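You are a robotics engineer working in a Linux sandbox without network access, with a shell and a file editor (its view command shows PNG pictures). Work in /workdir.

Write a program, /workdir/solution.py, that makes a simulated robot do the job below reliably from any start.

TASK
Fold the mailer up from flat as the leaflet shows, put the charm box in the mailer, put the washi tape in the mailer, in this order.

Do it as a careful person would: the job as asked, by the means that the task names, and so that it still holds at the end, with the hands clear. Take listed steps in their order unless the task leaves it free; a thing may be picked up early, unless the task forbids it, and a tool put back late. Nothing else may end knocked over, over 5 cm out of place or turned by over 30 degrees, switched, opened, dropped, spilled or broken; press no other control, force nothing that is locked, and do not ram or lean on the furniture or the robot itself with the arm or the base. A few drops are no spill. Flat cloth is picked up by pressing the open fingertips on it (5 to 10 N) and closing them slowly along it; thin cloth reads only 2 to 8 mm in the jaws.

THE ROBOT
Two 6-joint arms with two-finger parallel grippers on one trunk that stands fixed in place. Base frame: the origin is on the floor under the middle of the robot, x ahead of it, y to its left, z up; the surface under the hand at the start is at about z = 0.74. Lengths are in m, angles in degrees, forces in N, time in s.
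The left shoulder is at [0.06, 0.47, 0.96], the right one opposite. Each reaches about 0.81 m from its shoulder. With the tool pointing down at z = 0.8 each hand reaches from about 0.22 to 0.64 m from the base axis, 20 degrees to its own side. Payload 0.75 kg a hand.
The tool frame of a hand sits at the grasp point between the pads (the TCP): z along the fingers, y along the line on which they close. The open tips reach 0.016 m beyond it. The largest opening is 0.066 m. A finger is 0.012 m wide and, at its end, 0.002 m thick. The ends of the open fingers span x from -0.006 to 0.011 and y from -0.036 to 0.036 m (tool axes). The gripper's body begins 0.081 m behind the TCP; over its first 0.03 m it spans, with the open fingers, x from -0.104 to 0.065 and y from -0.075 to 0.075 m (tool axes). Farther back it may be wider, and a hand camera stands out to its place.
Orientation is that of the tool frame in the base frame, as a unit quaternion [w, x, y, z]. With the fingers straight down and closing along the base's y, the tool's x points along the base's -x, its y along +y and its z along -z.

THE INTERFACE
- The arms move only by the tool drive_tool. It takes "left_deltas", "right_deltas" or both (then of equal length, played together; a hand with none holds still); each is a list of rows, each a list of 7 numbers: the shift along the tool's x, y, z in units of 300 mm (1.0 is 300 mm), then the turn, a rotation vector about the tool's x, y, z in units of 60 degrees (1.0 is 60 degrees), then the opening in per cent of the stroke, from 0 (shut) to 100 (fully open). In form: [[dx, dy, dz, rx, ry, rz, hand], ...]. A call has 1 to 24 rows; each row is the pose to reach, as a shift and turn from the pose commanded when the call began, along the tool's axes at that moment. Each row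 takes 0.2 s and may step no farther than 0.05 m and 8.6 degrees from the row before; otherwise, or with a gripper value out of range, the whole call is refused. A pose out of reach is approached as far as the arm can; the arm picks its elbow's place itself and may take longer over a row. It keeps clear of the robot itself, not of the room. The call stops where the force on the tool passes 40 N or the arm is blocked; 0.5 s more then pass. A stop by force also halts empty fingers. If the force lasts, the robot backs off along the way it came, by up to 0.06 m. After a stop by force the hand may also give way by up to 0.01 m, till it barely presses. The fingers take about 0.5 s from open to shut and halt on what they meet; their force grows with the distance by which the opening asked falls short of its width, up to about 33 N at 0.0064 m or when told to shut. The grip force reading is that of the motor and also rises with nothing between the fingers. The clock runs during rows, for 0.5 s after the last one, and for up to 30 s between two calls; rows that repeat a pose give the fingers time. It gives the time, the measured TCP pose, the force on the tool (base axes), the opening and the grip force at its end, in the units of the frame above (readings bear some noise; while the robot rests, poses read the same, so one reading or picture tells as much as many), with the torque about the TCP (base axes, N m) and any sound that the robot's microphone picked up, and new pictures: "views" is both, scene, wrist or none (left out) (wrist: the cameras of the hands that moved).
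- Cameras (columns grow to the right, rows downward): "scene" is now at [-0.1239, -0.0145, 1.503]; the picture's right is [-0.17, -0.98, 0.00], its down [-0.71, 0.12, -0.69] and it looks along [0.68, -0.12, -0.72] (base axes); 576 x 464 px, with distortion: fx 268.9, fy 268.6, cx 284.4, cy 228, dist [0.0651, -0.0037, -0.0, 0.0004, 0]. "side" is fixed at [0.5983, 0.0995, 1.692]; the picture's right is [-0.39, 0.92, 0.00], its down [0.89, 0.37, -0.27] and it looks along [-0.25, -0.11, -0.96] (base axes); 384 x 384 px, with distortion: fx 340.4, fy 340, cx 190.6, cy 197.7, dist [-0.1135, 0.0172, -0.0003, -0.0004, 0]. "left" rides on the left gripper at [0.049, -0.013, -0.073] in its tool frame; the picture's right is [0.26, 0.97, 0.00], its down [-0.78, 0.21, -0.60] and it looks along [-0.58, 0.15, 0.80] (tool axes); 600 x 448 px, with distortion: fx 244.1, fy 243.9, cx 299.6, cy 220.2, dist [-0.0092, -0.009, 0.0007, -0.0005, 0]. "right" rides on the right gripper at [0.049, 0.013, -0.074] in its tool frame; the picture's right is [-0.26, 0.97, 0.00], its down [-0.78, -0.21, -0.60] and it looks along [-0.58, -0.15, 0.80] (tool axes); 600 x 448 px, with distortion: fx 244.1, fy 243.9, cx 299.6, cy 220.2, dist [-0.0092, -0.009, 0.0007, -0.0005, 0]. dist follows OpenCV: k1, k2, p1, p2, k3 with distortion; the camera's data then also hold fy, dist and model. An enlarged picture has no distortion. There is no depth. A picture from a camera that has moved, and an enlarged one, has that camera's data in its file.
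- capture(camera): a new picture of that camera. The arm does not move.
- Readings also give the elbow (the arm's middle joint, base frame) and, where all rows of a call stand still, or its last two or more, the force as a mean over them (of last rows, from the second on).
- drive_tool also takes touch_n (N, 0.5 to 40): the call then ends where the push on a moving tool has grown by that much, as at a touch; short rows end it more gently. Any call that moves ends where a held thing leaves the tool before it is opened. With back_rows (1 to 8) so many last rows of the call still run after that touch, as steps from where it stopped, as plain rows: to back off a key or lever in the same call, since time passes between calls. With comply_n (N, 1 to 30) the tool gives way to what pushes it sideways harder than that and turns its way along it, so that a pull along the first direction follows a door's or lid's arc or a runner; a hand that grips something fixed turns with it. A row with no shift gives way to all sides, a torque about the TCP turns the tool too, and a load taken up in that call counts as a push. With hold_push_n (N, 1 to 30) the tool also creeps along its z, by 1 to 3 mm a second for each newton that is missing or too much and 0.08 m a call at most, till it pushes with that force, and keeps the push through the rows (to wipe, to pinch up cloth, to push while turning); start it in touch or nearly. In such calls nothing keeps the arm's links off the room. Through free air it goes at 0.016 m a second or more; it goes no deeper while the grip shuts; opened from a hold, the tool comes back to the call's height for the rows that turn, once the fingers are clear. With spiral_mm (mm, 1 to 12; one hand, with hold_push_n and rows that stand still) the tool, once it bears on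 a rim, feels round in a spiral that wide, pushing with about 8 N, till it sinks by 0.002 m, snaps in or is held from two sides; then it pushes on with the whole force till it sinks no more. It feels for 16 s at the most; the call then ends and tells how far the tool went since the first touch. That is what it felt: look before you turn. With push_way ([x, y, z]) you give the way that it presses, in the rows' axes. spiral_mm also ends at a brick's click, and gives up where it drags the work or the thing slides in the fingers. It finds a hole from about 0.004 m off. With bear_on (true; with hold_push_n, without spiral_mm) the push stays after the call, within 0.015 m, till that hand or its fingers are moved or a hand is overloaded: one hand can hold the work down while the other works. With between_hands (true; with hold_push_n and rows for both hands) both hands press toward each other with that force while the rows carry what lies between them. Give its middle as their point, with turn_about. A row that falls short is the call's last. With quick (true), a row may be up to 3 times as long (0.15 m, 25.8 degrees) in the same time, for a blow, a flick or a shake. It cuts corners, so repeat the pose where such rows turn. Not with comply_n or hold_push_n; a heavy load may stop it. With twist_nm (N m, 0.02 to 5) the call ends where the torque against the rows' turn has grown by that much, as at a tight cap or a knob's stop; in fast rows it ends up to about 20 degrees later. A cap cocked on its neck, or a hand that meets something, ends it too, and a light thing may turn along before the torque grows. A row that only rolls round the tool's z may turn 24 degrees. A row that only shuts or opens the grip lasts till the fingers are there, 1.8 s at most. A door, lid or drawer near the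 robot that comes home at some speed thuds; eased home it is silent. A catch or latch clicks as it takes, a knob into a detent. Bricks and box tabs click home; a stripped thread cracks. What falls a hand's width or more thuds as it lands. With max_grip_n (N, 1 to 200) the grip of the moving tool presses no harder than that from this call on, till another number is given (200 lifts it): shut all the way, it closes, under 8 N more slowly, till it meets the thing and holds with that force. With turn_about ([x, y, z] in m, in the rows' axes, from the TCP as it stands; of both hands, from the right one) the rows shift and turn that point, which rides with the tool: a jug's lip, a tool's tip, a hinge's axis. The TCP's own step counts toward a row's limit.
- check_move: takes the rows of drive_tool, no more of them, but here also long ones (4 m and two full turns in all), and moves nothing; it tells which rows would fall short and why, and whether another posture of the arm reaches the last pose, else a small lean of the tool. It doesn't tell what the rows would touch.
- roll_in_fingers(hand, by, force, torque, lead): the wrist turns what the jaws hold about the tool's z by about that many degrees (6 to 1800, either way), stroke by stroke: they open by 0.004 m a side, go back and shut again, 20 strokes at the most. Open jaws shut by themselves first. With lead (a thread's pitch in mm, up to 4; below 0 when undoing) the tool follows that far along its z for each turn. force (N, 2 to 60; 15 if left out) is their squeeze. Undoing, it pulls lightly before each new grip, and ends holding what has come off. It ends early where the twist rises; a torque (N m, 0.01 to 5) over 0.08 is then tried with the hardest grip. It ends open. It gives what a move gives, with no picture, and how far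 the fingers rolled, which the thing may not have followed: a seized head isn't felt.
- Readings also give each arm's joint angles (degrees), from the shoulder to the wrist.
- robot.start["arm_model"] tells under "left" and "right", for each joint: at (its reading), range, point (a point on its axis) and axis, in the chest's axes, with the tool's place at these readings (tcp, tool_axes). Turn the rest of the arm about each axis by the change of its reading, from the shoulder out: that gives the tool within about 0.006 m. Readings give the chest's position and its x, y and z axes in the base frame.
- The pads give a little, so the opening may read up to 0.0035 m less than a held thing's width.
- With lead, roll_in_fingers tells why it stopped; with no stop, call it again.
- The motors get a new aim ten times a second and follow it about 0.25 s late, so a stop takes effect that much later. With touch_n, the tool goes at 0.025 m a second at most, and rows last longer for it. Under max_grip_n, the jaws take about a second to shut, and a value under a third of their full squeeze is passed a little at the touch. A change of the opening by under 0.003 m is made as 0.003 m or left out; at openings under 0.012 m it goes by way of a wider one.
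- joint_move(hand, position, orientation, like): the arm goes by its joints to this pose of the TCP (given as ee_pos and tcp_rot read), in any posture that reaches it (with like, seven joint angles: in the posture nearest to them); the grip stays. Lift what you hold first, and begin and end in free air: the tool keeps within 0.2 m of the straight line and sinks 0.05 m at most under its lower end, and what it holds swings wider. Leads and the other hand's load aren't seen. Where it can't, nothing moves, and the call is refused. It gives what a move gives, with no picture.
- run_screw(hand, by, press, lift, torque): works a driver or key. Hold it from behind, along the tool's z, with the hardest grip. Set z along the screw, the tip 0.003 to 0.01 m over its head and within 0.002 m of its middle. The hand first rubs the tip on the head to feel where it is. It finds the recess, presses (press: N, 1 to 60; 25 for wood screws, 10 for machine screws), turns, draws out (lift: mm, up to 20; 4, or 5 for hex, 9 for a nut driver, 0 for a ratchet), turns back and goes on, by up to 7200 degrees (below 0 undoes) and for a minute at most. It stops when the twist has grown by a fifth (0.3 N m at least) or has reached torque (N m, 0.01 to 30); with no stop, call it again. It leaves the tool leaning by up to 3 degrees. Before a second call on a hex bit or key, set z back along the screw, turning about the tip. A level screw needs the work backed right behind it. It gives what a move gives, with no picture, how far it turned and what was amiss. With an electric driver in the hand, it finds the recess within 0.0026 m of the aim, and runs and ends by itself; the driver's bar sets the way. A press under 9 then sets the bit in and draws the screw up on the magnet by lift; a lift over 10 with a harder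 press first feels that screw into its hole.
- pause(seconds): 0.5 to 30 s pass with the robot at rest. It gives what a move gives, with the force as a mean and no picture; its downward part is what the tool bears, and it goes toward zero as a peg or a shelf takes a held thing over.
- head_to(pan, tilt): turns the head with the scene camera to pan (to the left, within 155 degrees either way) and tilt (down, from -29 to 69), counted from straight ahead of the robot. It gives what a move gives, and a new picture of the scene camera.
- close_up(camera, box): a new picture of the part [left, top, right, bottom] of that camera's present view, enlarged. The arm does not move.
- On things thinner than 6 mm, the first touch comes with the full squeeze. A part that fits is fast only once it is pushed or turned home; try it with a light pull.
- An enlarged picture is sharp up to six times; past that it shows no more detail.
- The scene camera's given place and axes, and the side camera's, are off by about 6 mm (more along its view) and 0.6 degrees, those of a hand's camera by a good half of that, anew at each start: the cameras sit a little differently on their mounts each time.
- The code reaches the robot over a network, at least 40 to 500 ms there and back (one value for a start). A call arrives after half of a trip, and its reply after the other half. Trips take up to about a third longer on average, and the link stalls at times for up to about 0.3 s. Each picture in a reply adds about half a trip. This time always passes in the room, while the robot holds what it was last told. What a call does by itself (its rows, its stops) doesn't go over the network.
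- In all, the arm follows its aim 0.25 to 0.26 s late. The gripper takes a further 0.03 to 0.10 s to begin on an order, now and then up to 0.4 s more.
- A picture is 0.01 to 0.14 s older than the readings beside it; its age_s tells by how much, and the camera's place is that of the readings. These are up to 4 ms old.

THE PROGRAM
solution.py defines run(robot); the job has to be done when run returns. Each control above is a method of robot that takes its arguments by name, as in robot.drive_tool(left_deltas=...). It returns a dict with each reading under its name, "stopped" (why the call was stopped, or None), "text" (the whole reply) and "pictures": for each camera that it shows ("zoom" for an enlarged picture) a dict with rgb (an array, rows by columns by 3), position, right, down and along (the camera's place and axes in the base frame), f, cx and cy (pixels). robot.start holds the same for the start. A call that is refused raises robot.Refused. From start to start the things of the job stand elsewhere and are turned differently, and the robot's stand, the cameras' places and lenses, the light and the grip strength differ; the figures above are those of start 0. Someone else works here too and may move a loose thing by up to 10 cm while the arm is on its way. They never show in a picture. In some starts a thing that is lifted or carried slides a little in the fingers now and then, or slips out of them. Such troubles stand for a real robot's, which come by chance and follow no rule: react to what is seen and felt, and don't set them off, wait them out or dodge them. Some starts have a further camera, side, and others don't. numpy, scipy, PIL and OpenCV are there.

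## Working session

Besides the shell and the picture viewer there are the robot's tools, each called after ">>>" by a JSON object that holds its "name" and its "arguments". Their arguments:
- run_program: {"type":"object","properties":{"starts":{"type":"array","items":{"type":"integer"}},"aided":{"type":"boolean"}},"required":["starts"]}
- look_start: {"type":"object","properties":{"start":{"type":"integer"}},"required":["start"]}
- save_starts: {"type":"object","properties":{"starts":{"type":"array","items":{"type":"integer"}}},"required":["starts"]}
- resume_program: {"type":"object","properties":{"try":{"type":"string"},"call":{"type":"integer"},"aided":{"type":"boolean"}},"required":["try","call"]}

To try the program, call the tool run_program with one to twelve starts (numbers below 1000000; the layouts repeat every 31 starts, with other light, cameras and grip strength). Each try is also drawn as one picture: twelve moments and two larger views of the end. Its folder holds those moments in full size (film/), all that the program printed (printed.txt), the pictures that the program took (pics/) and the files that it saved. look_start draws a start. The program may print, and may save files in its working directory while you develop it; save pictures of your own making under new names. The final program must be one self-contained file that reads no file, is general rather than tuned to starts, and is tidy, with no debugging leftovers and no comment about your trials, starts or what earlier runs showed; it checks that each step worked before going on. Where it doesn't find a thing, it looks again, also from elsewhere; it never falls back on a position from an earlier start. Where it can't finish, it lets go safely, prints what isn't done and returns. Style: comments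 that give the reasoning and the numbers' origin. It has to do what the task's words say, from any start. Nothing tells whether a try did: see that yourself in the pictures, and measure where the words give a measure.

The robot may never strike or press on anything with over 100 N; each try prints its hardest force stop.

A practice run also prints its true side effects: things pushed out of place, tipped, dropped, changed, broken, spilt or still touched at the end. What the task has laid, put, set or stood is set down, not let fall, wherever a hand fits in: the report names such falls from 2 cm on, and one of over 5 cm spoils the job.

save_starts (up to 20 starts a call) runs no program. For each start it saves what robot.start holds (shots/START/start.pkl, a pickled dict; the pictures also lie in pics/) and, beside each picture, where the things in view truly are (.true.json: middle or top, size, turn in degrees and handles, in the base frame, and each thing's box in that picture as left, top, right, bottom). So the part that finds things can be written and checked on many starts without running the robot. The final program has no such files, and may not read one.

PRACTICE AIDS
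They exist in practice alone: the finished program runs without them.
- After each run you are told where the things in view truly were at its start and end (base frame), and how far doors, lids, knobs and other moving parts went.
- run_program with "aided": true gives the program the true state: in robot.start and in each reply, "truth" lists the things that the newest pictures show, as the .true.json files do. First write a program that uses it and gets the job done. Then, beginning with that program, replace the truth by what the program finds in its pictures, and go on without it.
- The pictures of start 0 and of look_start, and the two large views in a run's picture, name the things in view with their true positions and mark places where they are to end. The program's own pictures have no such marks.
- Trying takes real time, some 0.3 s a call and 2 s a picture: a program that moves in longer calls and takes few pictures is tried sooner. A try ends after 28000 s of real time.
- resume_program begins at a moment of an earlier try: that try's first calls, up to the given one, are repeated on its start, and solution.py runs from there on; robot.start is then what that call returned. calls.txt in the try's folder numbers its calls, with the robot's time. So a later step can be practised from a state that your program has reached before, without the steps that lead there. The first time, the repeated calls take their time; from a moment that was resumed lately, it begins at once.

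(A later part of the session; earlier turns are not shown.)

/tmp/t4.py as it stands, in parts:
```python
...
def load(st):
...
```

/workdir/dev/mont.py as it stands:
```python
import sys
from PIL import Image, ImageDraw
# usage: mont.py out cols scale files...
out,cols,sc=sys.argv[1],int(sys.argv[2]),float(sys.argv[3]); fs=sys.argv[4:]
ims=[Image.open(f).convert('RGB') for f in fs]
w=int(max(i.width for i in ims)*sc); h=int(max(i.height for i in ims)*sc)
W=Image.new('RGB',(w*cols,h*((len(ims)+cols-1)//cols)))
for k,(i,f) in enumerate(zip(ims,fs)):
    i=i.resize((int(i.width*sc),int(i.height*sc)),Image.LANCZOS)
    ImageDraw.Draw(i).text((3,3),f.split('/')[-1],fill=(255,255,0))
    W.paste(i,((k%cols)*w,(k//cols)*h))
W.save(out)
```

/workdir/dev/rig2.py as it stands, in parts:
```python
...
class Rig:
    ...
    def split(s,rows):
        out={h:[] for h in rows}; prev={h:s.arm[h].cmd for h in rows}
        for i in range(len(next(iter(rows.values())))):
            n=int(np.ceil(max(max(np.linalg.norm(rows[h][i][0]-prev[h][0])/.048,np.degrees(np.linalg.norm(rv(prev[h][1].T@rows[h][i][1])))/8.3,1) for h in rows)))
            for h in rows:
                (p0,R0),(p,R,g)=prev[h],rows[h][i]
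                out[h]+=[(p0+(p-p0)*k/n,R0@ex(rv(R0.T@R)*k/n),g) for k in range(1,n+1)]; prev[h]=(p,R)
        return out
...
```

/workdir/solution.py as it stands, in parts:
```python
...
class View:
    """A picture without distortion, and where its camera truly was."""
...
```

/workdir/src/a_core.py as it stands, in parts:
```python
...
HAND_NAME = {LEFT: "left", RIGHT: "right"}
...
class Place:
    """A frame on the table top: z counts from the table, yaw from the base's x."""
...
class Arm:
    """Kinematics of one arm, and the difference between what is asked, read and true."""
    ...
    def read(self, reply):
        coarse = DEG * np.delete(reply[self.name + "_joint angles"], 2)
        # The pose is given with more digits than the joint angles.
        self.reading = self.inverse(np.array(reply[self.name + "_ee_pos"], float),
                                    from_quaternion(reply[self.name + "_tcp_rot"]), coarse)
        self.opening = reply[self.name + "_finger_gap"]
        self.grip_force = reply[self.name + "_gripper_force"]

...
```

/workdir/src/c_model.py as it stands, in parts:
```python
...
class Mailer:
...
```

```bash
cd /workdir; sel(){ awk -v a=$2 -v b=$3 '/^  #/{n=substr($1,2)+0; if(n>=a&&n<=b)print}' runs/$1/log.txt | cut -c1-230; }; sel 050_start2 35 66; echo; sel 050_start2 125 140; echo; sel 050_start2 244 272
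```

```text
  #35 t=82 17r L(89 156 111) e(-4 -4 -6) g35.0/0.0 F7 R(95 -54 114) e(2 -4 4) g0.0/23.2 F9    0    0 |   0    0    0    0 |  -0   -0    0    0 
  #37 t=86 11r L(91 159 8) e(-2 -2 0) g35.0/0.1 F13 R(96 -53 3) e(3 -3 -0) g0.0/22.8 F17    0    0 |   0    0    0    0 |   0    0    0    0 
  #38 t=88 5r L(96 152 8) e(3 0 0) g35.3/0.6 F18 R(96 -53 3) e(3 -3 -0) g0.0/22.4 F18    0    0 |   0    0    0    0 |   0    0    0    0 
  #39 t=90 1r L(97 151 8) e(4 -1 0) g34.2/4.2 F19 R(97 -54 2) e(4 -4 -1) g0.0/22.8 F20    0    0 |   0    0    0    0 |   0    0    0    0 
  #40 t=91 1r L(98 151 8) e(5 -1 0) g34.6/3.9 F17 R(97 -54 2) e(4 -4 -1) g0.0/22.5 F19    0    0 |   0    0    0    0 |   0    0    0    0 
  #41 t=92 1r L(98 151 8) e(5 -1 1) g34.6/5.1 F21 R(96 -55 2) e(3 -5 -1) g0.0/22.3 F20    0    0 |   0    0    0    0 |   0    0    0    0 
  #42 t=96 16r L(88 126 48) e(-5 -9 -2) g32.7/0.1 F3 R(96 -55 2) e(3 -5 -1) g0.0/22.6 F19    0    0 |   5    0    0    0 |   0    0    0    0 
  #43 t=98 7r L(90 161 125) e(-3 -2 -2) g32.7/0.0 F3 R(96 -55 3) e(3 -5 -0) g0.0/22.8 F16    0    0 |   5    0    0    0 |   0    0    0    0 
  #44 t=101 8r R(95 -52 123) e(2 -2 3) g0.0/22.4 F2   -0    0 |   5    0    0  nan |   0    0    0    0 
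  #45 t=105 18r L(-1 200 137) e(-1 -0 -3) g0.0/22.9 F5 R(0 -202 141) e(0 -2 1) g0.0/22.6 F7  nan    0 |   5    0    0    0 |   0    0    0    0 
  #47 t=111 17r L(90 157 113) e(-3 -3 -5) g33.8/0.1 F7 R(96 -55 114) e(3 -5 4) g0.0/22.9 F8   -0    0 |   5    0    0  nan |   0    0    0    0 
  #49 t=115 11r L(89 158 7) e(-4 -2 0) g33.8/0.0 F11 R(95 -54 3) e(2 -4 -0) g0.0/22.9 F18    0    0 |   5    0    0    0 |   0    0    0    0 
  #50 t=117 5r L(93 151 8) e(0 -1 1) g34.2/1.2 F19 R(95 -54 3) e(2 -4 -0) g0.0/22.7 F16    0    0 |   5    0    0    0 |   0    0    0    0 
  #51 t=118 1r L(95 146 8) e(2 -6 0) g34.2/0.3 F13 R(95 -54 3) e(2 -4 -0) g0.0/22.6 F17    0    0 |  11    0    0    0 |   0    0    0    0 
  #52 t=119 1r L(92 140 8) e(-1 -12 1) g34.2/1.2 F11 R(95 -53 3) e(2 -3 -0) g0.0/22.8 F17    0    0 |  18    0    0    0 |   0    0    0    0 
  #53 t=120 1r L(83 126 9) e(-10 -26 1) g34.2/1.7 F4 R(95 -53 3) e(2 -3 -0) g0.0/23.1 F19    0    0 |  30    0    0    0 |   0    0    0    0 
  #54 t=124 16r L(87 126 45) e(-6 -9 -6) g34.2/0.2 F5 R(95 -53 3) e(2 -3 -0) g0.0/22.9 F17    0    0 |  51    0    0    0 |   0    0    0    0 
  #55 t=127 7r L(91 161 122) e(-2 -1 -5) g33.8/0.0 F4 R(95 -53 3) e(2 -3 -0) g0.0/22.6 F18    0    0 |  23    0    0    0 |   0    0    0    0 
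  #56 t=129 8r R(92 -52 121) e(-1 -2 1) g0.0/23.0 F3    0    0 |  23    0    0    0 |   0    0    0    0 
  #57 t=134 18r L(-2 197 136) e(-2 -3 -4) g0.0/22.7 F5 R(1 -201 141) e(1 -1 1) g0.0/23.0 F7  nan    0 |  23    0    0    0 |   0    0    0    0 
  #59 t=140 17r L(96 167 116) e(-4 -3 -6) g33.8/0.2 F7 R(-12 -52 112) e(3 -2 2) g0.0/22.2 F7    0    0 |  23    0    0    0 |   0    0    0    0 
  #61 t=143 11r L(100 167 15) e(-0 -3 -4) g33.8/0.1 F6 R(-14 -52 3) e(1 -2 -0) g0.0/23.0 F19    0    0 |  23    0    0    0 |   0    0    0    0 
  #62 t=145 3r L(97 129 14) e(-3 -2 -5) g33.8/0.0 F8    0    0 |  23    0    0    0 |   0    0    0    0 
  #63 t=147 5r L(98 125 19) e(-2 -0 -3) g1.9/28.9 F13   -0    0 |  44    0    0    0 |   0    0    0    0 
  #64 t=151 18r L(85 126 32) e(-1 1 -4) g1.9/29.3 F9   27    0 |  45    0    0    0 |   0    0    0    0 
  #65 t=155 11r L(44 200 100) e(-2 -4 -4) g40.3/0.1 F6   23    0 |  23    0    0    0 |   0    0    0    0 
  #66 t=157 8r R(-16 -51 122) e(-1 -1 2) g0.0/22.7 F4   23    0 |  23    0    0    0 |   0    0    0    0 

  #125 t=307 18r L(-100 169 117) e(0 -1 -5) g35.0/0.0 F6 R(19 -51 112) e(4 -1 2) g0.0/23.2 F6   88   -0 | -38  -38   23    1 |   0    0    1    0 
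  #127 t=311 11r L(-102 167 16) e(-2 -3 -3) g35.0/0.1 F10 R(18 -52 3) e(3 -2 -0) g0.0/22.7 F16   88    0 | -38  -38   23    1 |   0    0    1    0 
  #128 t=313 3r L(-94 158 16) e(6 27 -3) g35.0/0.0 F3   88    0 | -38  -38   23    1 |   0    0    1    0 stopped in row 3 (left hand): the force on the tool passed its limit at 40 N (the readings are from after the stop); the com
  #129 t=316 9r L(-94 161 129) e(-0 2 -1) g46.7/0.0 F4 R(16 -53 127) e(-1 -1 -3) g0.0/23.0 F3   88    0 | -38  -38   23    1 |  -0    0    1    0  stops so far: 1, the hardest at 40 N
  #130 t=320 19r L(-1 203 137) e(-1 3 -3) g0.0/23.3 F8 R(-2 -201 138) e(-2 -1 -2) g0.0/23.0 F7   88  nan | -38  -38   23    1 |  -0    0    1    0  stops so far: 1, the hardest at 40 N
  #132 t=328 18r L(-100 175 121) e(0 5 -1) g35.0/0.1 F6 R(14 -49 107) e(-1 1 -3) g0.0/22.6 F7   88    0 | -38  -38   23    1 |  -0    0    1    0  stops so far: 1, the hardest at 40 N
  #134 t=331 11r L(-102 174 16) e(-2 4 -3) g35.0/0.0 F6 R(15 -49 3) e(-0 1 -0) g0.0/22.7 F17   88    0 | -38  -38   23    1 |   0    0    1    0  stops so far: 1, the hardest at 40 N
  #135 t=333 3r L(-103 135 16) e(-3 4 -3) g35.0/0.1 F7   88    0 | -38  -38   23    1 |   0    0    1    0  stops so far: 1, the hardest at 40 N
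  #136 t=335 5r L(-101 129 22) e(-1 5 1) g1.9/29.3 F6   88   -0 | -38  -38   44    1 |   0    0    1    0  stops so far: 1, the hardest at 40 N
  #137 t=339 18r L(-84 129 38) e(1 4 3) g1.9/28.8 F4   88   30 | -38  -38   44    1 |   0    0    1    0  stops so far: 1, the hardest at 40 N
  #138 t=342 11r L(-48 208 102) e(-2 4 -2) g40.3/0.0 F3   88   24 | -38  -38   23    1 |   0    0    1    0  stops so far: 1, the hardest at 40 N
  #139 t=345 8r R(13 -49 117) e(-2 1 -3) g0.0/22.9 F3   88   24 | -38  -38   23    1 |   0    0    1    0  stops so far: 1, the hardest at 40 N
  #140 t=350 21r L(0 205 138) e(0 5 -2) g0.0/22.3 F2 R(-3 -200 139) e(-3 -0 -1) g0.0/22.8 F7   88  nan | -38  -38   23    1 |   0    0    1    0  stops so far: 1, the hardest at 40 N

  #244 t=628 17r L(-2 255 108) e(-2 3 -2) g0.0/22.3 F2 R(-0 -46 108) e(-0 -1 -2) g0.0/22.5 F10   86   87 |  92   92   91   92 |  17    0   15    1  stops so far: 1, the hardest at 40 N
  #246 t=632 11r L(-2 256 10) e(-2 4 -2) g0.0/22.4 F5 R(1 -45 2) e(1 0 -1) g0.0/23.1 F20   86   87 |  92   92   91   92 |  17    0   15    1  stops so far: 1, the hardest at 40 N
  #247 t=635 14r L(0 96 101) e(0 4 -2) g0.0/22.3 F8   86   87 |  92   92   91   92 |  88    0   28    1  stops so far: 1, the hardest at 40 N
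  #248 t=639 12r L(1 90 25) e(1 -1 2) g46.4/1.0 F9   86   87 |  92   92   91   92 |  90    0  137    1  stops so far: 1, the hardest at 40 N
  #249 t=642 13r R(1 -199 128) e(1 1 -2) g0.0/22.4 F6   86   87 |  91   92   90   92 |  90   -0  136    1  stops so far: 1, the hardest at 40 N
  #250 t=644 2r L(1 97 22) e(1 1 3) g31.9/1.2 F10   86   87 |  90   92   90   92 |  90   -0  151    1  stops so far: 1, the hardest at 40 N
  #251 t=646 5r L(1 105 22) e(1 1 5) g8.4/19.2 F7   86   87 |  90   92   90   92 |  90    0  180    0  stops so far: 1, the hardest at 40 N
  #252 t=649 8r L(-1 109 116) e(-1 5 -4) g40.3/0.2 F3   86   87 |  90   92   90   92 |  89    0  172    0  stops so far: 1, the hardest at 40 N
  #253 t=654 19r L(-1 202 138) e(-1 2 -2) g0.0/21.4 F7 R(1 -201 138) e(1 -1 -2) g0.0/22.9 F7  nan   87 |  90   92   90   92 |  89    0  172    0  stops so far: 1, the hardest at 40 N
  #255 t=658 5r L(-2 107 100) e(-2 2 0) g0.0/21.0 F8   86   87 |  90   92   90   92 |  89    0  172    0  stops so far: 1, the hardest at 40 N
  #257 t=659 1r L(-2 108 78) e(-2 3 -0) g0.0/21.3 F2   86   87 |  90   92   90   92 |  89    0  172    0  stops so far: 1, the hardest at 40 N
  #258 t=662 8r L(-2 108 66) e(-2 3 0) g0.0/21.4 F18   86   87 |  90   92   90   92 |  89    0  172    0  stops so far: 1, the hardest at 40 N
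  #259 t=664 3r L(-1 107 76) e(-1 2 -2) g0.0/20.6 F4   86   87 |  90   92   90   92 |  89   -0  172    0  stops so far: 1, the hardest at 40 N
  #260 t=665 2r L(-0 107 119) e(-0 2 -1) g0.0/21.0 F3   86   87 |  90   92   90   92 |  89   -0  172    0  stops so far: 1, the hardest at 40 N
  #261 t=667 6r L(1 200 138) e(1 0 -2) g0.0/21.3 F6 R(-0 -202 136) e(-0 -2 -4) g0.0/22.2 F6  nan   87 |  90   92   90   92 |  89   -0  172    0  stops so far: 1, the hardest at 40 N
  #263 t=670 5r L(-2 106 97) e(-2 1 -3) g0.0/21.2 F9   86   87 |  90   92   90   92 |  89   -0  172    0  stops so far: 1, the hardest at 40 N
  #265 t=672 2r L(36 110 76) e(1 5 -2) g0.0/21.6 F10   86   87 |  90   92   90   92 |  89   -0  172    0  stops so far: 1, the hardest at 40 N
  #266 t=675 9r L(37 111 66) e(2 6 -0) g0.0/21.3 F21   86   87 |  90   92   90   92 |  89   -0  172    0  stops so far: 1, the hardest at 40 N
  #267 t=677 4r L(36 111 73) e(1 6 -5) g0.0/21.4 F3   86   87 |  90   92   90   92 |  89    0  172    0  stops so far: 1, the hardest at 40 N
  #268 t=678 3r L(-34 109 75) e(1 4 -3) g0.0/21.9 F9   86   87 |  90   92   90   92 |  89    0  172    0  stops so far: 1, the hardest at 40 N
  #269 t=681 9r L(-34 110 66) e(1 5 -0) g0.0/21.2 F20   86   87 |  90   92   90   92 |  89    0  172    0  stops so far: 1, the hardest at 40 N
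  #270 t=683 4r L(-35 109 75) e(0 5 -3) g0.0/21.1 F4   86   87 |  90   92   90   92 |  89    0  171    0  stops so far: 1, the hardest at 40 N
  #271 t=684 3r L(1 110 115) e(1 5 -5) g0.0/21.2 F9   86   87 |  90   92   90   92 |  89    0  171    0  stops so far: 1, the hardest at 40 N
  #272 t=686 6r L(-2 202 137) e(-2 2 -3) g0.0/21.4 F7 R(1 -200 137) e(1 0 -3) g0.0/22.8 F3  nan   87 |  90   92   90   92 |  89    0  171    0  stops so far: 1, the hardest at 40 N
```

View /workdir/runs/050_start2/film.png

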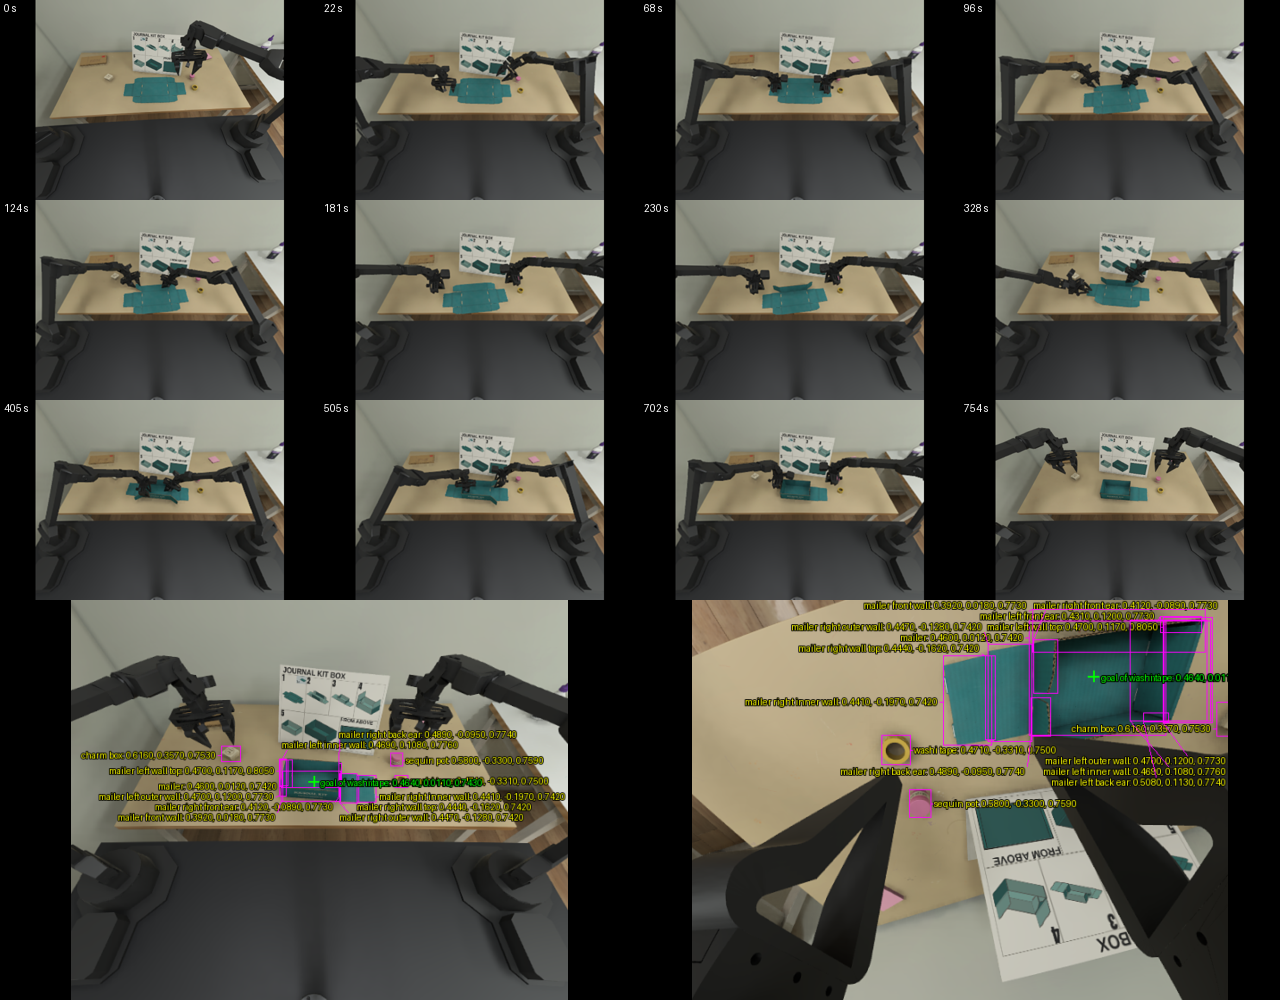

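```bash
cd /workdir; cat > src/sel.sh <<'E'
#!/bin/bash
# usage: sel.sh RUN FROM TO
awk -v a=$2 -v b=$3 '/^  #/{n=substr($1,2)+0} {if(n>=a&&n<=b)print}' /workdir/runs/$1*/log.txt | sed 's/ *stops so far.*N//; s/(the readings are.*//' | cut -c1-${4:-200}
E
cat > src/steps.sh <<'E'
#!/bin/bash
# one line per step: the step and the true state after it
for d in /workdir/runs/$1*; do echo == $d; awk '/^[a-z]/{if(l)print l; l=$0; sub(/ after/,"",l); sub(/ t=.*/,"",l); gsub(/Place\([^)]*\)|Thing\(.*/,"",l)} /^ !!/{l=l" !!"substr($0,4,70)} /^     true/{t=$0; gsub(/ +/," ",t); l=l" ->"substr(t,6)} /click/{l=l" CLICK"} /thud/{l=l" THUD"} END{print l}' $d/log.txt; done
E
chmod +x src/*.sh; src/steps.sh 050_start3; src/steps.sh 050_start0;  src/steps.sh 050_start7; cut -c1-220 runs/039_start2/log.txt | head -20
```

```text
== /workdir/runs/050_start3
make_room [] #16
carry [ -> nan 0 | 0 0 0 0 | 0 0 0 0
drag [, 0] #38 -> nan 0 | 0 0 0 0 | -0 -0 1 0
lift_ear [1, 0] #47 -> nan 0 | 15 0 0 0 | 0 0 1 0
crank_wall [1, 0] #59 -> 23 nan | 22 0 0 0 | 0 0 1 0
flatten_ear [1, 0] #69 -> 19 nan | 9 0 0 0 | 0 0 1 0
fold_wall [1, 0] #76 -> 77 nan | -17 -18 0 1 | 0 0 1 0
fold_wall [1, 1] #84 -> 87 nan | -37 -37 0 1 | 0 1 1 0
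drag [, 0] #92 -> 86 nan | -37 -37 0 1 | 0 -0 1 0
lift_ear [-1, 0] #101 -> 86 nan | -37 -37 17 1 | 0 0 1 0
crank_wall [-1, 0] #112 !! crank_wall: Blocked stopped in row 3 (left hand): the force on the to
withdraw [] #116 -> 86 nan | -37 -37 17 1 | 0 0 1 0
crank_wall [-1, 1] #119 -> 86 nan | -37 -37 23 1 | 0 0 1 0
flatten_ear [-1, 0] #129 -> 86 nan | -37 -37 9 1 | 0 0 1 0
fold_wall [-1, 0] #136 -> nan 83 | -37 -37 -36 -36 | -0 0 1 0
fold_wall [-1, 1] #144 -> nan 90 | -37 -37 -40 -40 | -0 0 1 0
drag [, 0] #152 -> nan 90 | -37 -37 -40 -40 | -0 0 1 0
tuck_ear [1, 1, 0] #161 -> nan 90 | 95 -37 -40 -40 | 0 0 1 0
tuck_ear [-1, 1, 0] #172 -> nan 88 | 95 -37 93 -40 | 0 0 1 0
tuck_ear [1, -1, 0] #183 -> nan 88 | 95 91 93 -40 | 0 0 1 0
tuck_ear [-1, -1, 0] #194 -> nan 87 | 95 91 93 91 | 0 0 1 0
lift_side_wall [1, 0] #205 -> nan 87 | 95 91 93 91 | 0 0 2 0
lift_side_wall [1, 1] #216 -> nan 87 | 94 91 93 91 | 19 0 8 0
roll_side_wall [1, 0] #228 -> 87 87 | 90 90 90 90 | 10 90 nan 180 -> 87 87 | 90 90 90 90 | 90 14 180 nan -> 87 87 | 90 90 90 90 | 90 14 180 2 -> 87 87 | 90 90 90 90 | 90 14 180 2
withdraw [] #245
== /workdir/runs/050_start0
make_room [] #16
carry [
carry [ -> 0 0 | 0 0 0 0 | 0 0 0 0
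drag [, 0] #51 -> nan 0 | 0 0 0 0 | -0 -0 0 0
lift_ear [1, 0] #60 -> nan 0 | 4 0 0 0 | 0 0 0 0
lift_ear [1, 1] #73 -> nan 0 | 22 0 0 0 | 0 0 0 0
crank_wall [1, 0] #85 -> 23 nan | 22 0 0 0 | 0 0 0 0
flatten_ear [1, 0] #95 -> 22 nan | 10 0 0 0 | 0 0 0 0
fold_wall [1, 0] #102 -> 78 nan | -16 -18 0 1 | 0 0 1 0
crank_wall [1, 1] #110 -> 31 nan | 20 -2 0 1 | 0 0 0 0
flatten_ear [1, 1] #120 -> 31 nan | 10 -2 0 1 | 0 0 0 0
fold_wall [1, 1] #127 -> 81 nan | -31 -31 0 1 | 0 1 1 0
fold_wall [1, 2] #135 !! fold_wall: Blocked stopped in row 13 (right hand): the force on the t
withdraw [] #139 -> 86 nan | -35 -35 0 1 | -0 -0 1 0
drag [, 0] #142 !! drag: Blocked stopped in row 3 (left hand): the force on the tool pas
withdraw [] #148 -> 85 nan | -35 -35 0 1 | -0 -0 1 1
drag [, 1] #151 -> 85 nan | -35 -35 0 1 | -0 -0 1 1
lift_ear [-1, 0] #160 -> 84 nan | -35 -35 18 1 | -0 0 1 1
crank_wall [-1, 0] #172 -> 84 nan | -35 -35 22 1 | -0 0 1 1
flatten_ear [-1, 0] #182 -> 84 nan | -35 -35 9 1 | -0 0 1 0
fold_wall [-1, 0] #189 -> nan 73 | -35 -35 5 -1 | -0 0 0 0 -> nan 73 | -35 -35 5 -1 | -0 0 0 0 -> 84 nan | -35 -35 5 -1 | -0 0 0 0 -> nan 73 | -35 -35 5 -1 | -0 0 0 0
tuck_ear [1, 1, 0] #203 -> nan 73 | 92 -35 6 -1 | 0 0 0 0 -> nan 73 | 92 -35 6 -1 | 0 0 0 0 -> 85 nan | 92 -35 6 -1 | 0 0 0 0 -> nan 73 | 92 -35 6 -1 | 0 0 0 0
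tuck_ear [-1, 1, 0] #220 -> nan 70 | 91 -35 91 -1 | 0 0 0 0 -> 85 nan | 91 -35 91 -1 | 0 0 0 0
tuck_ear [1, -1, 0] #233 -> 85 nan | 91 91 91 -1 | 0 0 0 0
tuck_ear [-1, -1, 0] #244 -> 85 nan | 91 91 91 94 | 0 0 0 0
lift_side_wall [1, 0] #255 -> nan 70 | 91 91 91 94 | 6 0 14 0
lift_side_wall [1, 1] #266 -> nan 70 | 91 91 91 94 | 14 0 20 0
roll_side_wall [1, 0] #278 -> 84 nan | 91 90 87 93 | 51 0 75 0
drag [, 0] #289 !! drag: Moved the mailer has been moved
withdraw [] #291 -> 84 nan | 91 90 87 93 | 51 0 74 0
drag [, 1] #294 -> nan 73 | 91 90 75 93 | 42 -0 74 1 -> 84 nan | 91 90 75 93 | 42 -0 74 1
roll_side_wall [1, 1] #305 -> nan 74 | 91 90 91 93 | 51 0 74 1
drag [, 2] #316 -> nan 73 | 91 90 86 93 | 45 0 74 1 -> 84 nan | 91 90 86 93 | 45 0 74 1
roll_side_wall [1, 2] #327 -> nan 74 | 91 90 91 93 | 51 0 74 1
drag [, 3] #338 -> nan 73 | 90 90 85 93 | 45 0 74 1 -> 84 nan | 90 90 85 93 | 45 0 74 1
roll_side_wall [1, 3] #349 -> 84 74 | 90 90 91 93 | 51 -0 74 0
drag [, 4] #360 -> nan 73 | 90 90 86 92 | 47 -0 74 1
roll_side_wall [1, 4] #369 -> 84 74 | 90 89 91 92 | 51 0 74 1
withdraw [] #380
== /workdir/runs/050_start7
make_room [] #16
carry [ -> nan 0 | 0 0 0 0 | 0 0 0 0
drag [, 0] #38 -> nan 0 | 0 0 0 0 | -0 0 1 1
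lift_ear [1, 0] #47 -> nan 0 | 4 0 0 0 | 0 0 1 1
lift_ear [1, 1] #59 -> nan 0 | 23 0 0 0 | 0 0 1 1
crank_wall [1, 0] #71 -> 24 nan | 23 0 0 0 | 0 0 1 1
flatten_ear [1, 0] #81 -> 19 nan | 10 0 0 0 | 0 0 1 1
fold_wall [1, 0] #88 -> 77 nan | -13 -17 0 1 | 0 0 1 0
crank_wall [1, 1] #96 -> 77 nan | -11 -17 0 1 | 0 0 1 0
crank_wall [1, 2] #105 -> 77 nan | -11 -17 0 1 | -0 0 1 0
crank_wall [1, 3] #114 -> 77 nan | -11 -17 0 1 | 0 0 1 0
crank_wall [1, 4] #123 -> 77 nan | -11 -17 0 1 | 0 0 1 0
lift_ear [1, 2] #132 -> 64 0 | -7 -12 1 nan | 0 -0 0 0 -> 64 0 | -7 -12 1 1 | 0 -0 0 0
drag [, 1] #146 -> 68 nan | -7 -12 1 1 | 0 -0 1 1
withdraw [] #155
mailer [0.4582 0.005  0.74  ] -3.63540650245486
#181 above l t=329.3 tip=[ -1 103  75] err=[-1 -2  0] rot=0.3 F=[1.4, -1.1, 2.1] gap=0.0/23 q1=44 q4=69 
   #182  truth [0.458, 0.005, 0.741] -94.0 0 FW=85 LBE=1 LFE=90 LIW=104 LOW=90 LWT=75 RFE=93
    heard: click, click
#183 press l t=331.7 tip=[ -3 104  65] err=[-3 -1 -1] rot=0.5 F=[-3.5, 2.8, 5.5] gap=0.0/23 q1=44 q4=68 
   #184  truth [0.458, 0.005, 0.741] -94.0 0 FW=88 LBE=1 LFE=90 LIW=98 LOW=90 LWT=81 RFE=93
['stopped', 'text', 't', 'chest position', 'chest axes', 'head pan, tilt', 'heard', 'truth', 'pictures']
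#185 press l t=333.9 tip=[ -3 104  65] err=[-3 -1 -1] rot=0.7 F=[-5.5, 4.2, 10.0] gap=0.0/23 q1=44 q4=68 
   #186  truth [0.458, 0.005, 0.741] -94.0 0 FW=88 LBE=1 LFE=90 LIW=98 LOW=90 LWT=81 RFE=93
['stopped', 'text', 't', 'chest position', 'chest axes', 'head pan, tilt', 'truth', 'pictures']
#187 press l t=336.1 tip=[ -3 104  65] err=[-3 -1 -1] rot=0.7 F=[-2.6, 1.0, 15.4] gap=0.0/23 q1=44 q4=68 
   #188  truth [0.458, 0.005, 0.741] -94.0 0 FW=88 LBE=1 LFE=90 LIW=97 LOW=90 LWT=83 RFE=93
['stopped', 'text', 't', 'chest position', 'chest axes', 'head pan, tilt', 'truth', 'pictures']
#189 up l t=338.2 tip=[  1 102 102] err=[ 1 -2  2] rot=0.3 F=[-0.3, -0.1, -3.4] gap=0.0/23 q1=42 q4=74 
   #190  truth [0.458, 0.007, 0.742] -94.0 0 FW=88 LBE=1 LFE=90 LIW=96 LOW=90 LWT=83 RFE=93
   #191  truth [0.458, 0.007, 0.742] -94.0 0 FW=88 LBE=1 LFE=90 LIW=96 LOW=90 LWT=83 RFE=93
   #192  truth [0.458, 0.007, 0.742] -94.0 0 FW=88 LBE=1 LFE=90 LIW=96 LOW=90 LWT=83 RFE=93
```

```bash
cd /workdir; src/sel.sh 050_start3 229 240; echo; src/sel.sh 050_start7 89 96;  src/sel.sh 050_start7 48 70; echo; src/sel.sh 050_start0 103 109; src/sel.sh 050_start0 136 150
```

```text
  #229 t=493 17r L(-1 253 107) e(-1 1 -3) g0.0/22.0 F7 R(0 -45 107) e(0 -0 -3) g0.0/22.2 F7   85   87 |  94   91   93   91 |  19    0    8    0
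 conf #230 (457.2 0.2 -6.7) wrong 0.008 cpu 0.1 err(12.4 2.8 0.6)
  #231 t=496 11r L(1 254 11) e(1 2 -1) g0.0/22.2 F5 R(-3 -48 3) e(-3 -3 -0) g0.0/21.6 F24   85   87 |  94   91   93   91 |  19    0    8    0
  #232 t=499 14r L(0 95 101) e(0 3 -2) g0.0/21.8 F9   85   87 |  94   91   93   91 |  90    0   26    0
  #233 t=502 12r L(1 91 27) e(1 -0 3) g46.2/0.3 F6   86   87 |  93   91   93   91 |  90    0  134    0
  #234 t=505 13r R(-2 -199 128) e(-2 1 -2) g0.0/22.2 F6   86   87 |  92   91   92   91 |  90   -0  134    0
  #235 t=506 2r L(1 95 23) e(1 0 4) g31.6/1.0 F9   86   87 |  92   91   92   91 |  90   -0  151    0
  #236 t=508 5r L(1 101 22) e(1 -3 5) g18.4/26.3 F6   86   87 |  90   91   90   91 |  89    0  167    0
  #237 t=511 14r L(-1 151 142) e(-1 2 -4) g49.6/9.3 F7   86   87 |  89   91   89   90 |  83  -15  131   -2
  #238 t=515 17r L(-1 201 137) e(-1 1 -3) g8.5/28.0 F8 R(-0 -202 139) e(-0 -2 -1) g0.0/22.1 F5   87   87 |  90   90   90   90 |   9   90  nan  180
 LOOK #239 (452.6 209.6 104.3) wrong 0.702 cpu 1.3 err(87.0 4.4 21.3)
     est    86   90 |  96   92   95   93 |  80    0    0    0
     true   87   87 |  90   90   90   90 |  10   90  nan  180
  #240 t=519 8r L(98 29 161) e(4 -0 1) g8.2/27.7 F5 R(-307 26 158) e(-1 1 -2) g0.0/21.8 F7   87   87 |  90   90   90   90 |  90   14  180  nan
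 LOOK #241 (317.6 284.6 107.5) wrong 0.191 cpu 2.4 err(25.6 19.0 184.2)
     est    14   71 |  97   47   67  -16 |  39   72  110    6
     true   87   87 |  90   90   90   90 |  90   14  180  nan

  #89 t=178 17r L(119 38 112) e(-0 -2 -2) g45.5/0.1 F12 R(-13 -53 110) e(2 -3 0) g0.0/23.6 F6   19    0 |  10    0  nan    0 |   0    0    1    1 
 conf #90 (404.0 21.0 4.6) wrong 0.004 cpu 0.0 err(-4.8 -1.6 -0.2)
  #91 t=181 11r L(119 38 14) e(0 -2 -1) g45.6/0.1 F3 R(-15 -53 4) e(0 -3 1) g0.0/23.6 F21   19    0 |  10    0    0    0 |   0    0    1    1 
  #92 t=186 21r L(-1 41 30) e(4 1 6) g46.5/3.3 F24 R(-16 -51 4) e(-1 -1 1) g0.0/23.7 F22  148    0 | -30  -29    0    1 |   0    0    1    1 
  #93 t=189 12r L(67 37 109) e(-2 -3 -5) g45.5/0.0 F4 R(-16 -51 4) e(-1 -1 1) g0.0/23.5 F18   77    0 | -13  -17    0    1 |   0    0    1    0 
  #94 t=191 8r R(-16 -52 122) e(-1 -2 2) g0.0/24.1 F4   77    0 | -13  -17    0    1 |   0    0    1    0 
  #95 t=195 18r L(1 197 138) e(1 -3 -2) g0.0/23.2 F6 R(-1 -203 142) e(-1 -3 2) g0.0/23.9 F5   77  nan | -13  -17    0    1 |   0    0    1    0 
 LOOK #96 (401.6 24.0 6.4) wrong 0.004 cpu 0.7 err(-5.1 -1.3 -0.2)
     est     4    0 |  14   17    0    0 |   0    0    0    0
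     true   77  nan | -13  -17    0    1 |   0    0    1    0
crank_wall [1, 1] after #96 t=195.0
  #48 t=86 17r L(92 157 114) e(-1 -3 -4) g34.0/0.1 F6 R(93 -55 112) e(-0 -5 2) g0.0/23.5 F9    0    0 |   0    0    0    0 |  -0    0    1    1 
 conf #49 (399.4 16.4 4.6) wrong 0.004 cpu 0.0 err(-4.8 -1.0 -0.2)
  #50 t=89 11r L(91 159 9) e(-2 -1 2) g34.0/0.0 F16 R(95 -54 3) e(2 -4 0) g0.0/23.5 F18    0    0 |   0    0    0    0 |   0    0    1    1 
  #51 t=90 5r L(95 152 9) e(2 -0 2) g34.3/1.0 F19 R(95 -53 3) e(2 -3 0) g0.0/23.1 F17    0    0 |   0    0    0    0 |   0    0    1    1 
  #52 t=91 1r L(96 150 10) e(3 -2 2) g34.8/2.6 F16 R(95 -53 3) e(2 -3 0) g0.0/23.2 F16    0    0 |   0    0    0    0 |   0    0    1    1 
  #53 t=92 1r L(97 149 10) e(4 -3 3) g35.3/4.2 F17 R(95 -54 4) e(2 -4 1) g0.0/23.2 F19    0    0 |  -0    0    0    0 |   0    0    1    1 
  #54 t=93 1r L(97 149 10) e(4 -3 3) g35.5/4.5 F19 R(95 -54 4) e(2 -4 1) g0.0/23.6 F18    0    0 |   0    0    0    0 |   0    0    1    1 
  #55 t=97 16r L(88 124 49) e(-5 -10 -1) g34.0/0.1 F4 R(95 -55 3) e(2 -5 0) g0.0/23.8 F18    0    0 |   3    0    0    0 |   0    0    1    1 
  #56 t=99 7r L(92 160 124) e(-1 -2 -3) g34.0/0.0 F4 R(94 -55 3) e(1 -5 0) g0.0/23.3 F18    0    0 |   4    0    0    0 |   0    0    1    1 
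  #57 t=101 8r R(94 -54 121) e(1 -4 1) g0.0/23.8 F4    0    0 |   4    0    0    0 |   0    0    1    1 
  #58 t=105 18r L(1 198 138) e(1 -2 -2) g0.0/25.7 F6 R(-0 -204 142) e(-0 -4 2) g0.0/23.3 F7  nan    0 |   4    0    0    0 |   0    0    1    1 
 LOOK #59 (401.0 16.0 4.6) wrong 0.004 cpu 0.4 err(-5.1 -1.1 -0.1)
     est     0    0 |   3    0    0    0 |   0    0    0    0
     true  nan    0 |   4    0    0    0 |   0    0    1    1
lift_ear [1, 1] after #59 t=105.2
  #60 t=110 17r L(92 157 113) e(-1 -4 -4) g35.1/0.1 F6 R(93 -54 112) e(0 -4 2) g0.0/23.9 F8    0    0 |   4    0    0    0 |   0    0    1    1 
 conf #61 (401.4 16.0 4.6) wrong 0.004 cpu 0.0 err(-4.8 -1.2 -0.1)
  #62 t=114 11r L(91 159 9) e(-2 -1 2) g35.0/0.1 F16 R(91 -54 3) e(-2 -4 -0) g0.0/23.8 F18   -0    0 |   4    0    0    0 |   0    0    1    1 
  #63 t=115 5r L(96 150 10) e(3 -2 3) g35.4/1.2 F17 R(91 -54 3) e(-2 -4 -0) g0.0/23.6 F19   -0    0 |   4    0    0    0 |   0    0    1    1 
  #64 t=116 1r L(96 148 10) e(3 -4 3) g35.5/1.0 F18 R(91 -54 3) e(-2 -4 -0) g0.0/23.9 F20    0    0 |   4    0    0    0 |   0    0    1    1 
  #65 t=117 1r L(94 139 9) e(1 -13 2) g33.3/0.8 F10 R(91 -54 3) e(-2 -4 0) g0.0/23.9 F20    0    0 |  16    0    0    0 |   0    0    1    1 
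  #66 t=118 1r L(87 129 10) e(-6 -23 3) g33.3/1.5 F7 R(91 -53 3) e(-2 -3 0) g0.0/23.1 F22    0    0 |  27    0    0    0 |   0    0    1    1 
  #67 t=122 16r L(89 125 48) e(-4 -10 -3) g33.1/0.2 F5 R(91 -53 3) e(-2 -3 0) g0.0/23.4 F18    0    0 |  51    0    0    0 |   0    0    1    1 
  #68 t=124 7r L(93 159 124) e(0 -3 -3) g33.0/0.0 F3 R(91 -53 3) e(-2 -3 -0) g0.0/23.3 F19    0    0 |  23    0    0    0 |   0    0    1    1 
  #69 t=126 8r R(91 -53 121) e(-2 -3 1) g0.0/23.6 F4   -0    0 |  23    0    0    0 |   0    0    1    1 
  #70 t=130 18r L(-0 199 139) e(-0 -1 -1) g0.0/26.3 F6 R(-1 -203 142) e(-1 -3 2) g0.0/23.5 F6  nan    0 |  23    0    0    0 |   0    0    1    1 
 LOOK #71 (402.0 17.6 4.6) wrong 0.004 cpu 0.3 err(-5.1 -1.5 -0.1)
     est     0    0 |  23    0    0    0 |   0    0    0    0
     true  nan    0 |  23    0    0    0 |   0    0    1    1
crank_wall [1, 0] after #71 t=130.4

  #103 t=196 17r L(116 38 113) e(-3 -2 -2) g45.0/0.0 F12 R(-12 -53 113) e(3 -3 3) g0.0/25.6 F5   22    0 |  10    0  nan    0 |   0    0    0    0 
 conf #104 (405.2 23.2 4.2) wrong 0.004 cpu 0.0 err(0.8 -2.8 -0.2)
  #105 t=199 11r L(117 39 11) e(-2 -1 -3) g45.0/0.1 F4 R(-12 -52 4) e(3 -2 1) g0.0/25.5 F17   20    0 |  10    0    0    0 |   0    0    0    0 
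  #106 t=204 21r L(2 44 29) e(7 4 5) g45.8/3.0 F25 R(-14 -50 4) e(1 -0 1) g0.0/26.1 F18  148    0 | -30  -29    0    1 |   0    0    1    0 
  #107 t=207 12r L(65 37 109) e(-4 -3 -4) g45.0/0.1 F4 R(-14 -50 4) e(1 -0 1) g0.0/26.1 F18   78    0 | -16  -18    0    1 |   0    0    1    0 
  #108 t=209 8r R(-16 -50 124) e(-1 -0 4) g0.0/25.3 F3   78    0 | -16  -18    0    1 |   0    0    1    0 
  #109 t=213 18r L(-1 197 139) e(-1 -3 -1) g0.0/25.0 F5 R(-2 -204 143) e(-2 -4 3) g0.0/26.2 F4   78  nan | -16  -18    0    1 |   0    0    1    0 
 LOOK #110 (400.8 25.6 6.7) wrong 0.004 cpu 0.7 err(0.8 -3.1 -0.3)
     est     2    0 |  16   17    0    0 |   0    0    0    0
     true   78  nan | -16  -18    0    1 |   0    0    1    0
crank_wall [1, 1] after #110 t=213.2
  #136 t=283 16r L(66 38 106) e(-2 -2 -4) g45.0/0.1 F7 R(-13 -53 113) e(2 -3 3) g0.0/25.6 F6   81    1 | -31  -31    0    1 |   0    1    1    0 
 conf #137 (400.4 28.6 7.3) wrong 0.004 cpu 0.1 err(1.4 -2.0 -0.1)
  #138 t=286 11r L(66 39 42) e(-1 -1 -4) g45.0/0.0 F2 R(-12 -52 3) e(3 -2 0) g0.0/25.8 F16   81    1 | -31  -31    0    1 |   0    1    1    0 
  #139 t=290 14r L(-1 43 24) e(5 3 0) g44.9/0.1 F5 R(-13 -51 4) e(2 -1 1) g0.0/0.1 F6  158    1 | -71  -71    0    1 |   0    0    1    0 stopped in row 13 (right hand): the force on the tool passed i
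 !! fold_wall: Blocked stopped in row 13 (right hand): the force on the tool passed its limit at 40 N 
withdraw [] after #139 t=289.6
  #140 t=292 9r L(-2 45 125) e(-1 1 -5) g56.9/0.0 F3 R(-15 -52 129) e(-2 -1 -1) g0.0/0.2 F4   86    1 | -35  -35    0    1 |  -0   -0    1    0
  #141 t=296 17r L(-1 199 138) e(-1 -1 -2) g0.0/23.6 F6 R(-1 -202 137) e(-1 -2 -3) g0.0/0.1 F6   86  nan | -35  -35    0    1 |  -0   -0    1    0
 LOOK #142 (365.6 20.6 15.5) wrong 0.003 cpu 1.7 err(0.6 -2.4 -0.1)
     est    86    1 | -37  -36    1    2 |   0    0    3    0
     true   86  nan | -35  -35    0    1 |  -0   -0    1    0
drag [Place(x=0.457, y=0, yaw=-6), 0] after #142 t=296.3
  #143 t=300 6r L(-1 152 97) e(-1 2 -3) g0.0/24.6 F1 R(0 -152 96) e(0 -2 -4) g0.0/0.0 F6   86    1 | -35  -35    0    1 |  -0   -0    1    0
 conf #144 (366.0 20.6 15.3) wrong 0.004 cpu 0.1 err(1.0 -2.4 -0.3)
  #145 t=302 3r L(-2 154 18) e(-2 4 -2) g0.0/24.2 F3 R(-2 -150 15) e(-2 -0 -5) g0.0/0.1 F2   86    1 | -35  -35    0    1 |  -0   -0    1    0
  #146 t=303 2r L(-3 153 5) e(-3 3 1) g0.0/23.9 F20 R(0 -153 6) e(0 -3 2) g0.3/1.3 F17   85    1 | -35  -35    0    1 |   0   -0    1    0
  #147 t=304 2r L(-2 153 5) e(-2 3 1) g0.0/24.2 F29 R(1 -153 5) e(1 -3 1) g0.2/0.6 F19   85    1 | -35  -35    0    1 |  -0   -0    1    1
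  #148 t=305 16r L(7 147 6) e(-138 55 2) g0.0/0.1 F6 R(4 -159 6) e(-25 26 2) g0.0/0.1 F3   85    1 | -35  -35    0    1 |  -0   -0    1    1 stopped in row 3 (left hand): the force on the tool passed 
 !! drag: Blocked stopped in row 3 (left hand): the force on the tool passed its limit at 40 N 
withdraw [] after #148 t=305.1
  #149 t=308 9r L(3 150 129) e(-4 3 -1) g0.0/0.1 F3 R(2 -157 129) e(-2 2 -1) g0.0/0.1 F3   85    1 | -35  -35    0    1 |  -0   -0    1    1
  #150 t=309 3r L(-4 201 141) e(-6 1 1) g0.0/0.0 F6 R(-4 -198 139) e(-2 2 -1) g0.0/0.1 F7   85  nan | -35  -35    0    1 |  -0   -0    1    1
 LOOK #151 (375.6 16.2 14.5) wrong 0.003 cpu 1.4 err(0.2 -2.6 -0.3)
     est    85    1 | -36  -36    2    1 |   0    0    0    0
     true   85  nan | -35  -35    0    1 |  -0   -0    1    1
drag [Place(x=0.457, y=0, yaw=-6), 1] after #151 t=308.8
```

```bash
cd /workdir; ls runs/050_start7/pics | grep -E "^09[56]"; python3 dev/mont.py /tmp/m.png 3 0.8 runs/050_start7/pics/095_*.png runs/050_start7/pics/096_zoom.png runs/050_start2/pics/253_*.png runs/050_start2/pics/254_zoom.png
```

```text
Traceback (most recent call last):
  File "/workdir/dev/mont.py", line 5, in <module>
    ims=[Image.open(f).convert('RGB') for f in fs]
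         ~~~~~~~~~~^^^
FileNotFoundError: [Errno 2] No such file or directory: 'runs/050_start7/pics/095_*.png'
```

View /tmp/m.png

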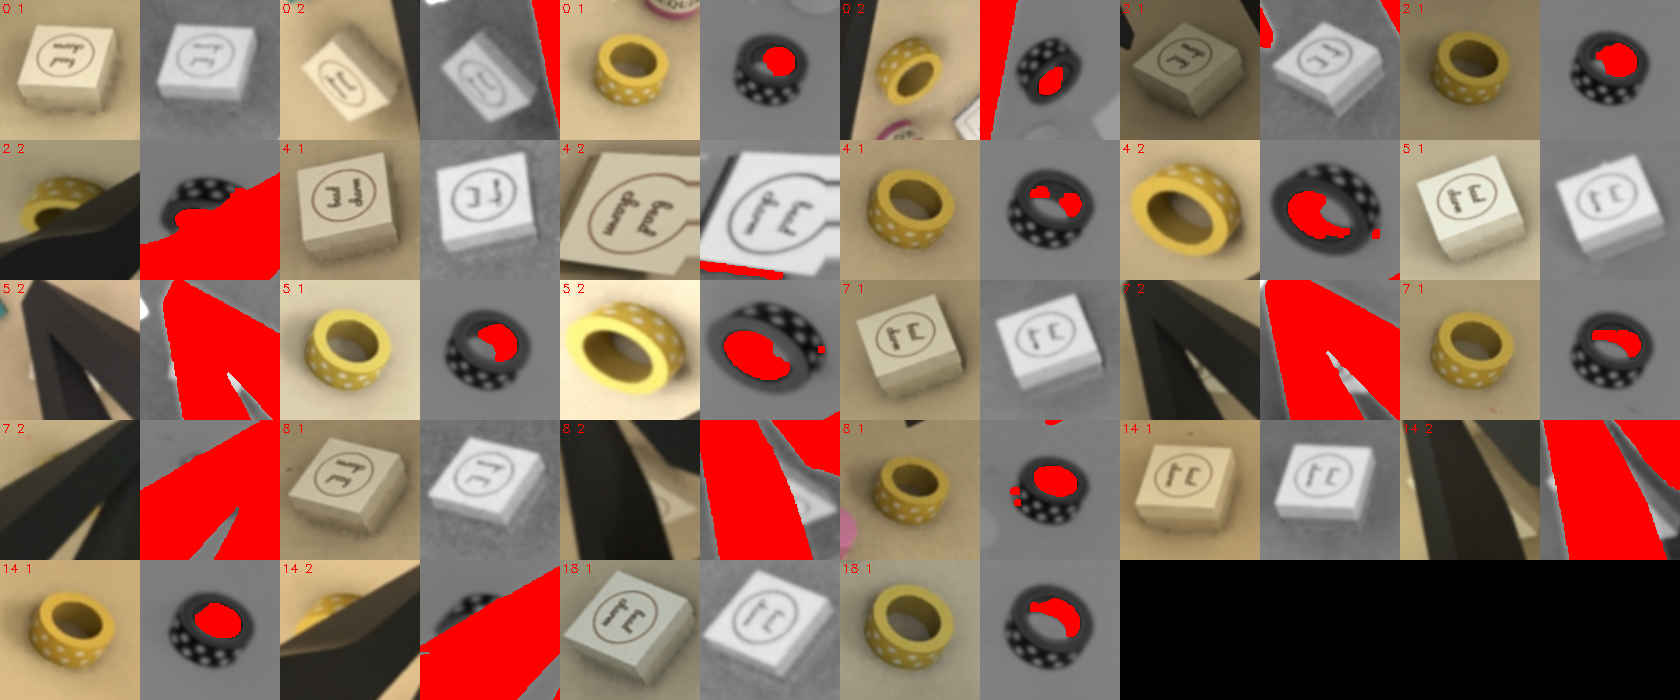

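```bash
cd /workdir; ls runs/050_start7/pics | wc -l; ls runs/050_start7/pics | grep png | tail -12 | tr '\n' ' '; tail -3 runs/050_start7/calls.txt; ls runs/050_start2/pics | grep png | tail -5; du -sh runs/050*
```

```text
188
162_zoom.png 165_zoom.png 175_left.png 175_right.png 176_zoom.png 177_left.png 177_right.png 178_zoom.png 180_zoom.png 187_left.png 187_right.png 188_zoom.png 155 317.4 s close_up
156 318.8 s drive_tool
157 322.9 s drive_tool
342_zoom.png
344_zoom.png
353_left.png
353_right.png
354_zoom.png
81M	runs/050_start0
55M	runs/050_start2
53M	runs/050_start3
33M	runs/050_start7
```

```bash
cd /workdir; cat > src/off.py <<'E'
import pickle,glob,sys,time,os,json
exec(''.join(open('/workdir/src/'+f).read() for f in 'a_core.py b_see.py c_model.py d_things.py e_eyes.py f_fold.py g_pack.py h_job.py truth.py'.split()))
np.set_printoptions(precision=4,suppress=True,linewidth=200)
from PIL import Image
_start=pickle.load(open('/workdir/shots/2/start.pkl','rb'))
class Run:
    def __init__(s,name):
        s.dir=glob.glob(f'/workdir/runs/{name}*')[0] if not os.path.isdir(f'/workdir/runs/{name}') else f'/workdir/runs/{name}'
        s.__dict__.update(pickle.load(open(s.dir+'/dev.pkl','rb')))
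        pre=sorted({f.split('_')[0] for f in os.listdir(s.dir+'/pics')},key=int)
        ns=[n for n,name,k,r in s.calls if name in('head_to','close_up','capture') or k.get('views','none')!='none']
        s.pic=dict(zip(ns[::-1],pre[::-1]))
    def file(s,n,cam): return f'{s.dir}/pics/{s.pic[n]}_{cam}.png'
    def files(s,*ns): return [f for n in ns if n in s.pic for f in sorted(glob.glob(f'{s.dir}/pics/{s.pic[n]}_*.png'))]
    def view(s,m):
        f=s.file(m['n'],HAND_NAME[m['hand']] if m['hand'] else 'zoom'); p=json.load(open(f[:-3]+'json')); p['rgb']=np.array(Image.open(f).convert('RGB'))
        arm=None
        if m['hand']: arm=Arm(m['hand'],_start); arm.reading=m['reading']; arm.offset=m['offset']
        return View(p,m['error'],arm)
def unplain(m): return Mailer(Place(*m[0]),dict(m[1]))
E
cat > src/pics.py <<'E'
# usage: pics.py cols scale RUN:n,n ...
exec(open('/workdir/src/off.py').read())
fs=[]
for a in sys.argv[3:]:
    r,ns=a.split(':'); fs+=Run(r).files(*map(int,ns.split(',')))
os.system(f'rm -f /tmp/m.png; python3 /workdir/dev/mont.py /tmp/m.png {sys.argv[1]} {sys.argv[2]} '+' '.join(fs))
E
python3 src/pics.py 3 0.85 050_start7:95,96 050_start2:253,254
```

```text
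(no output)
```

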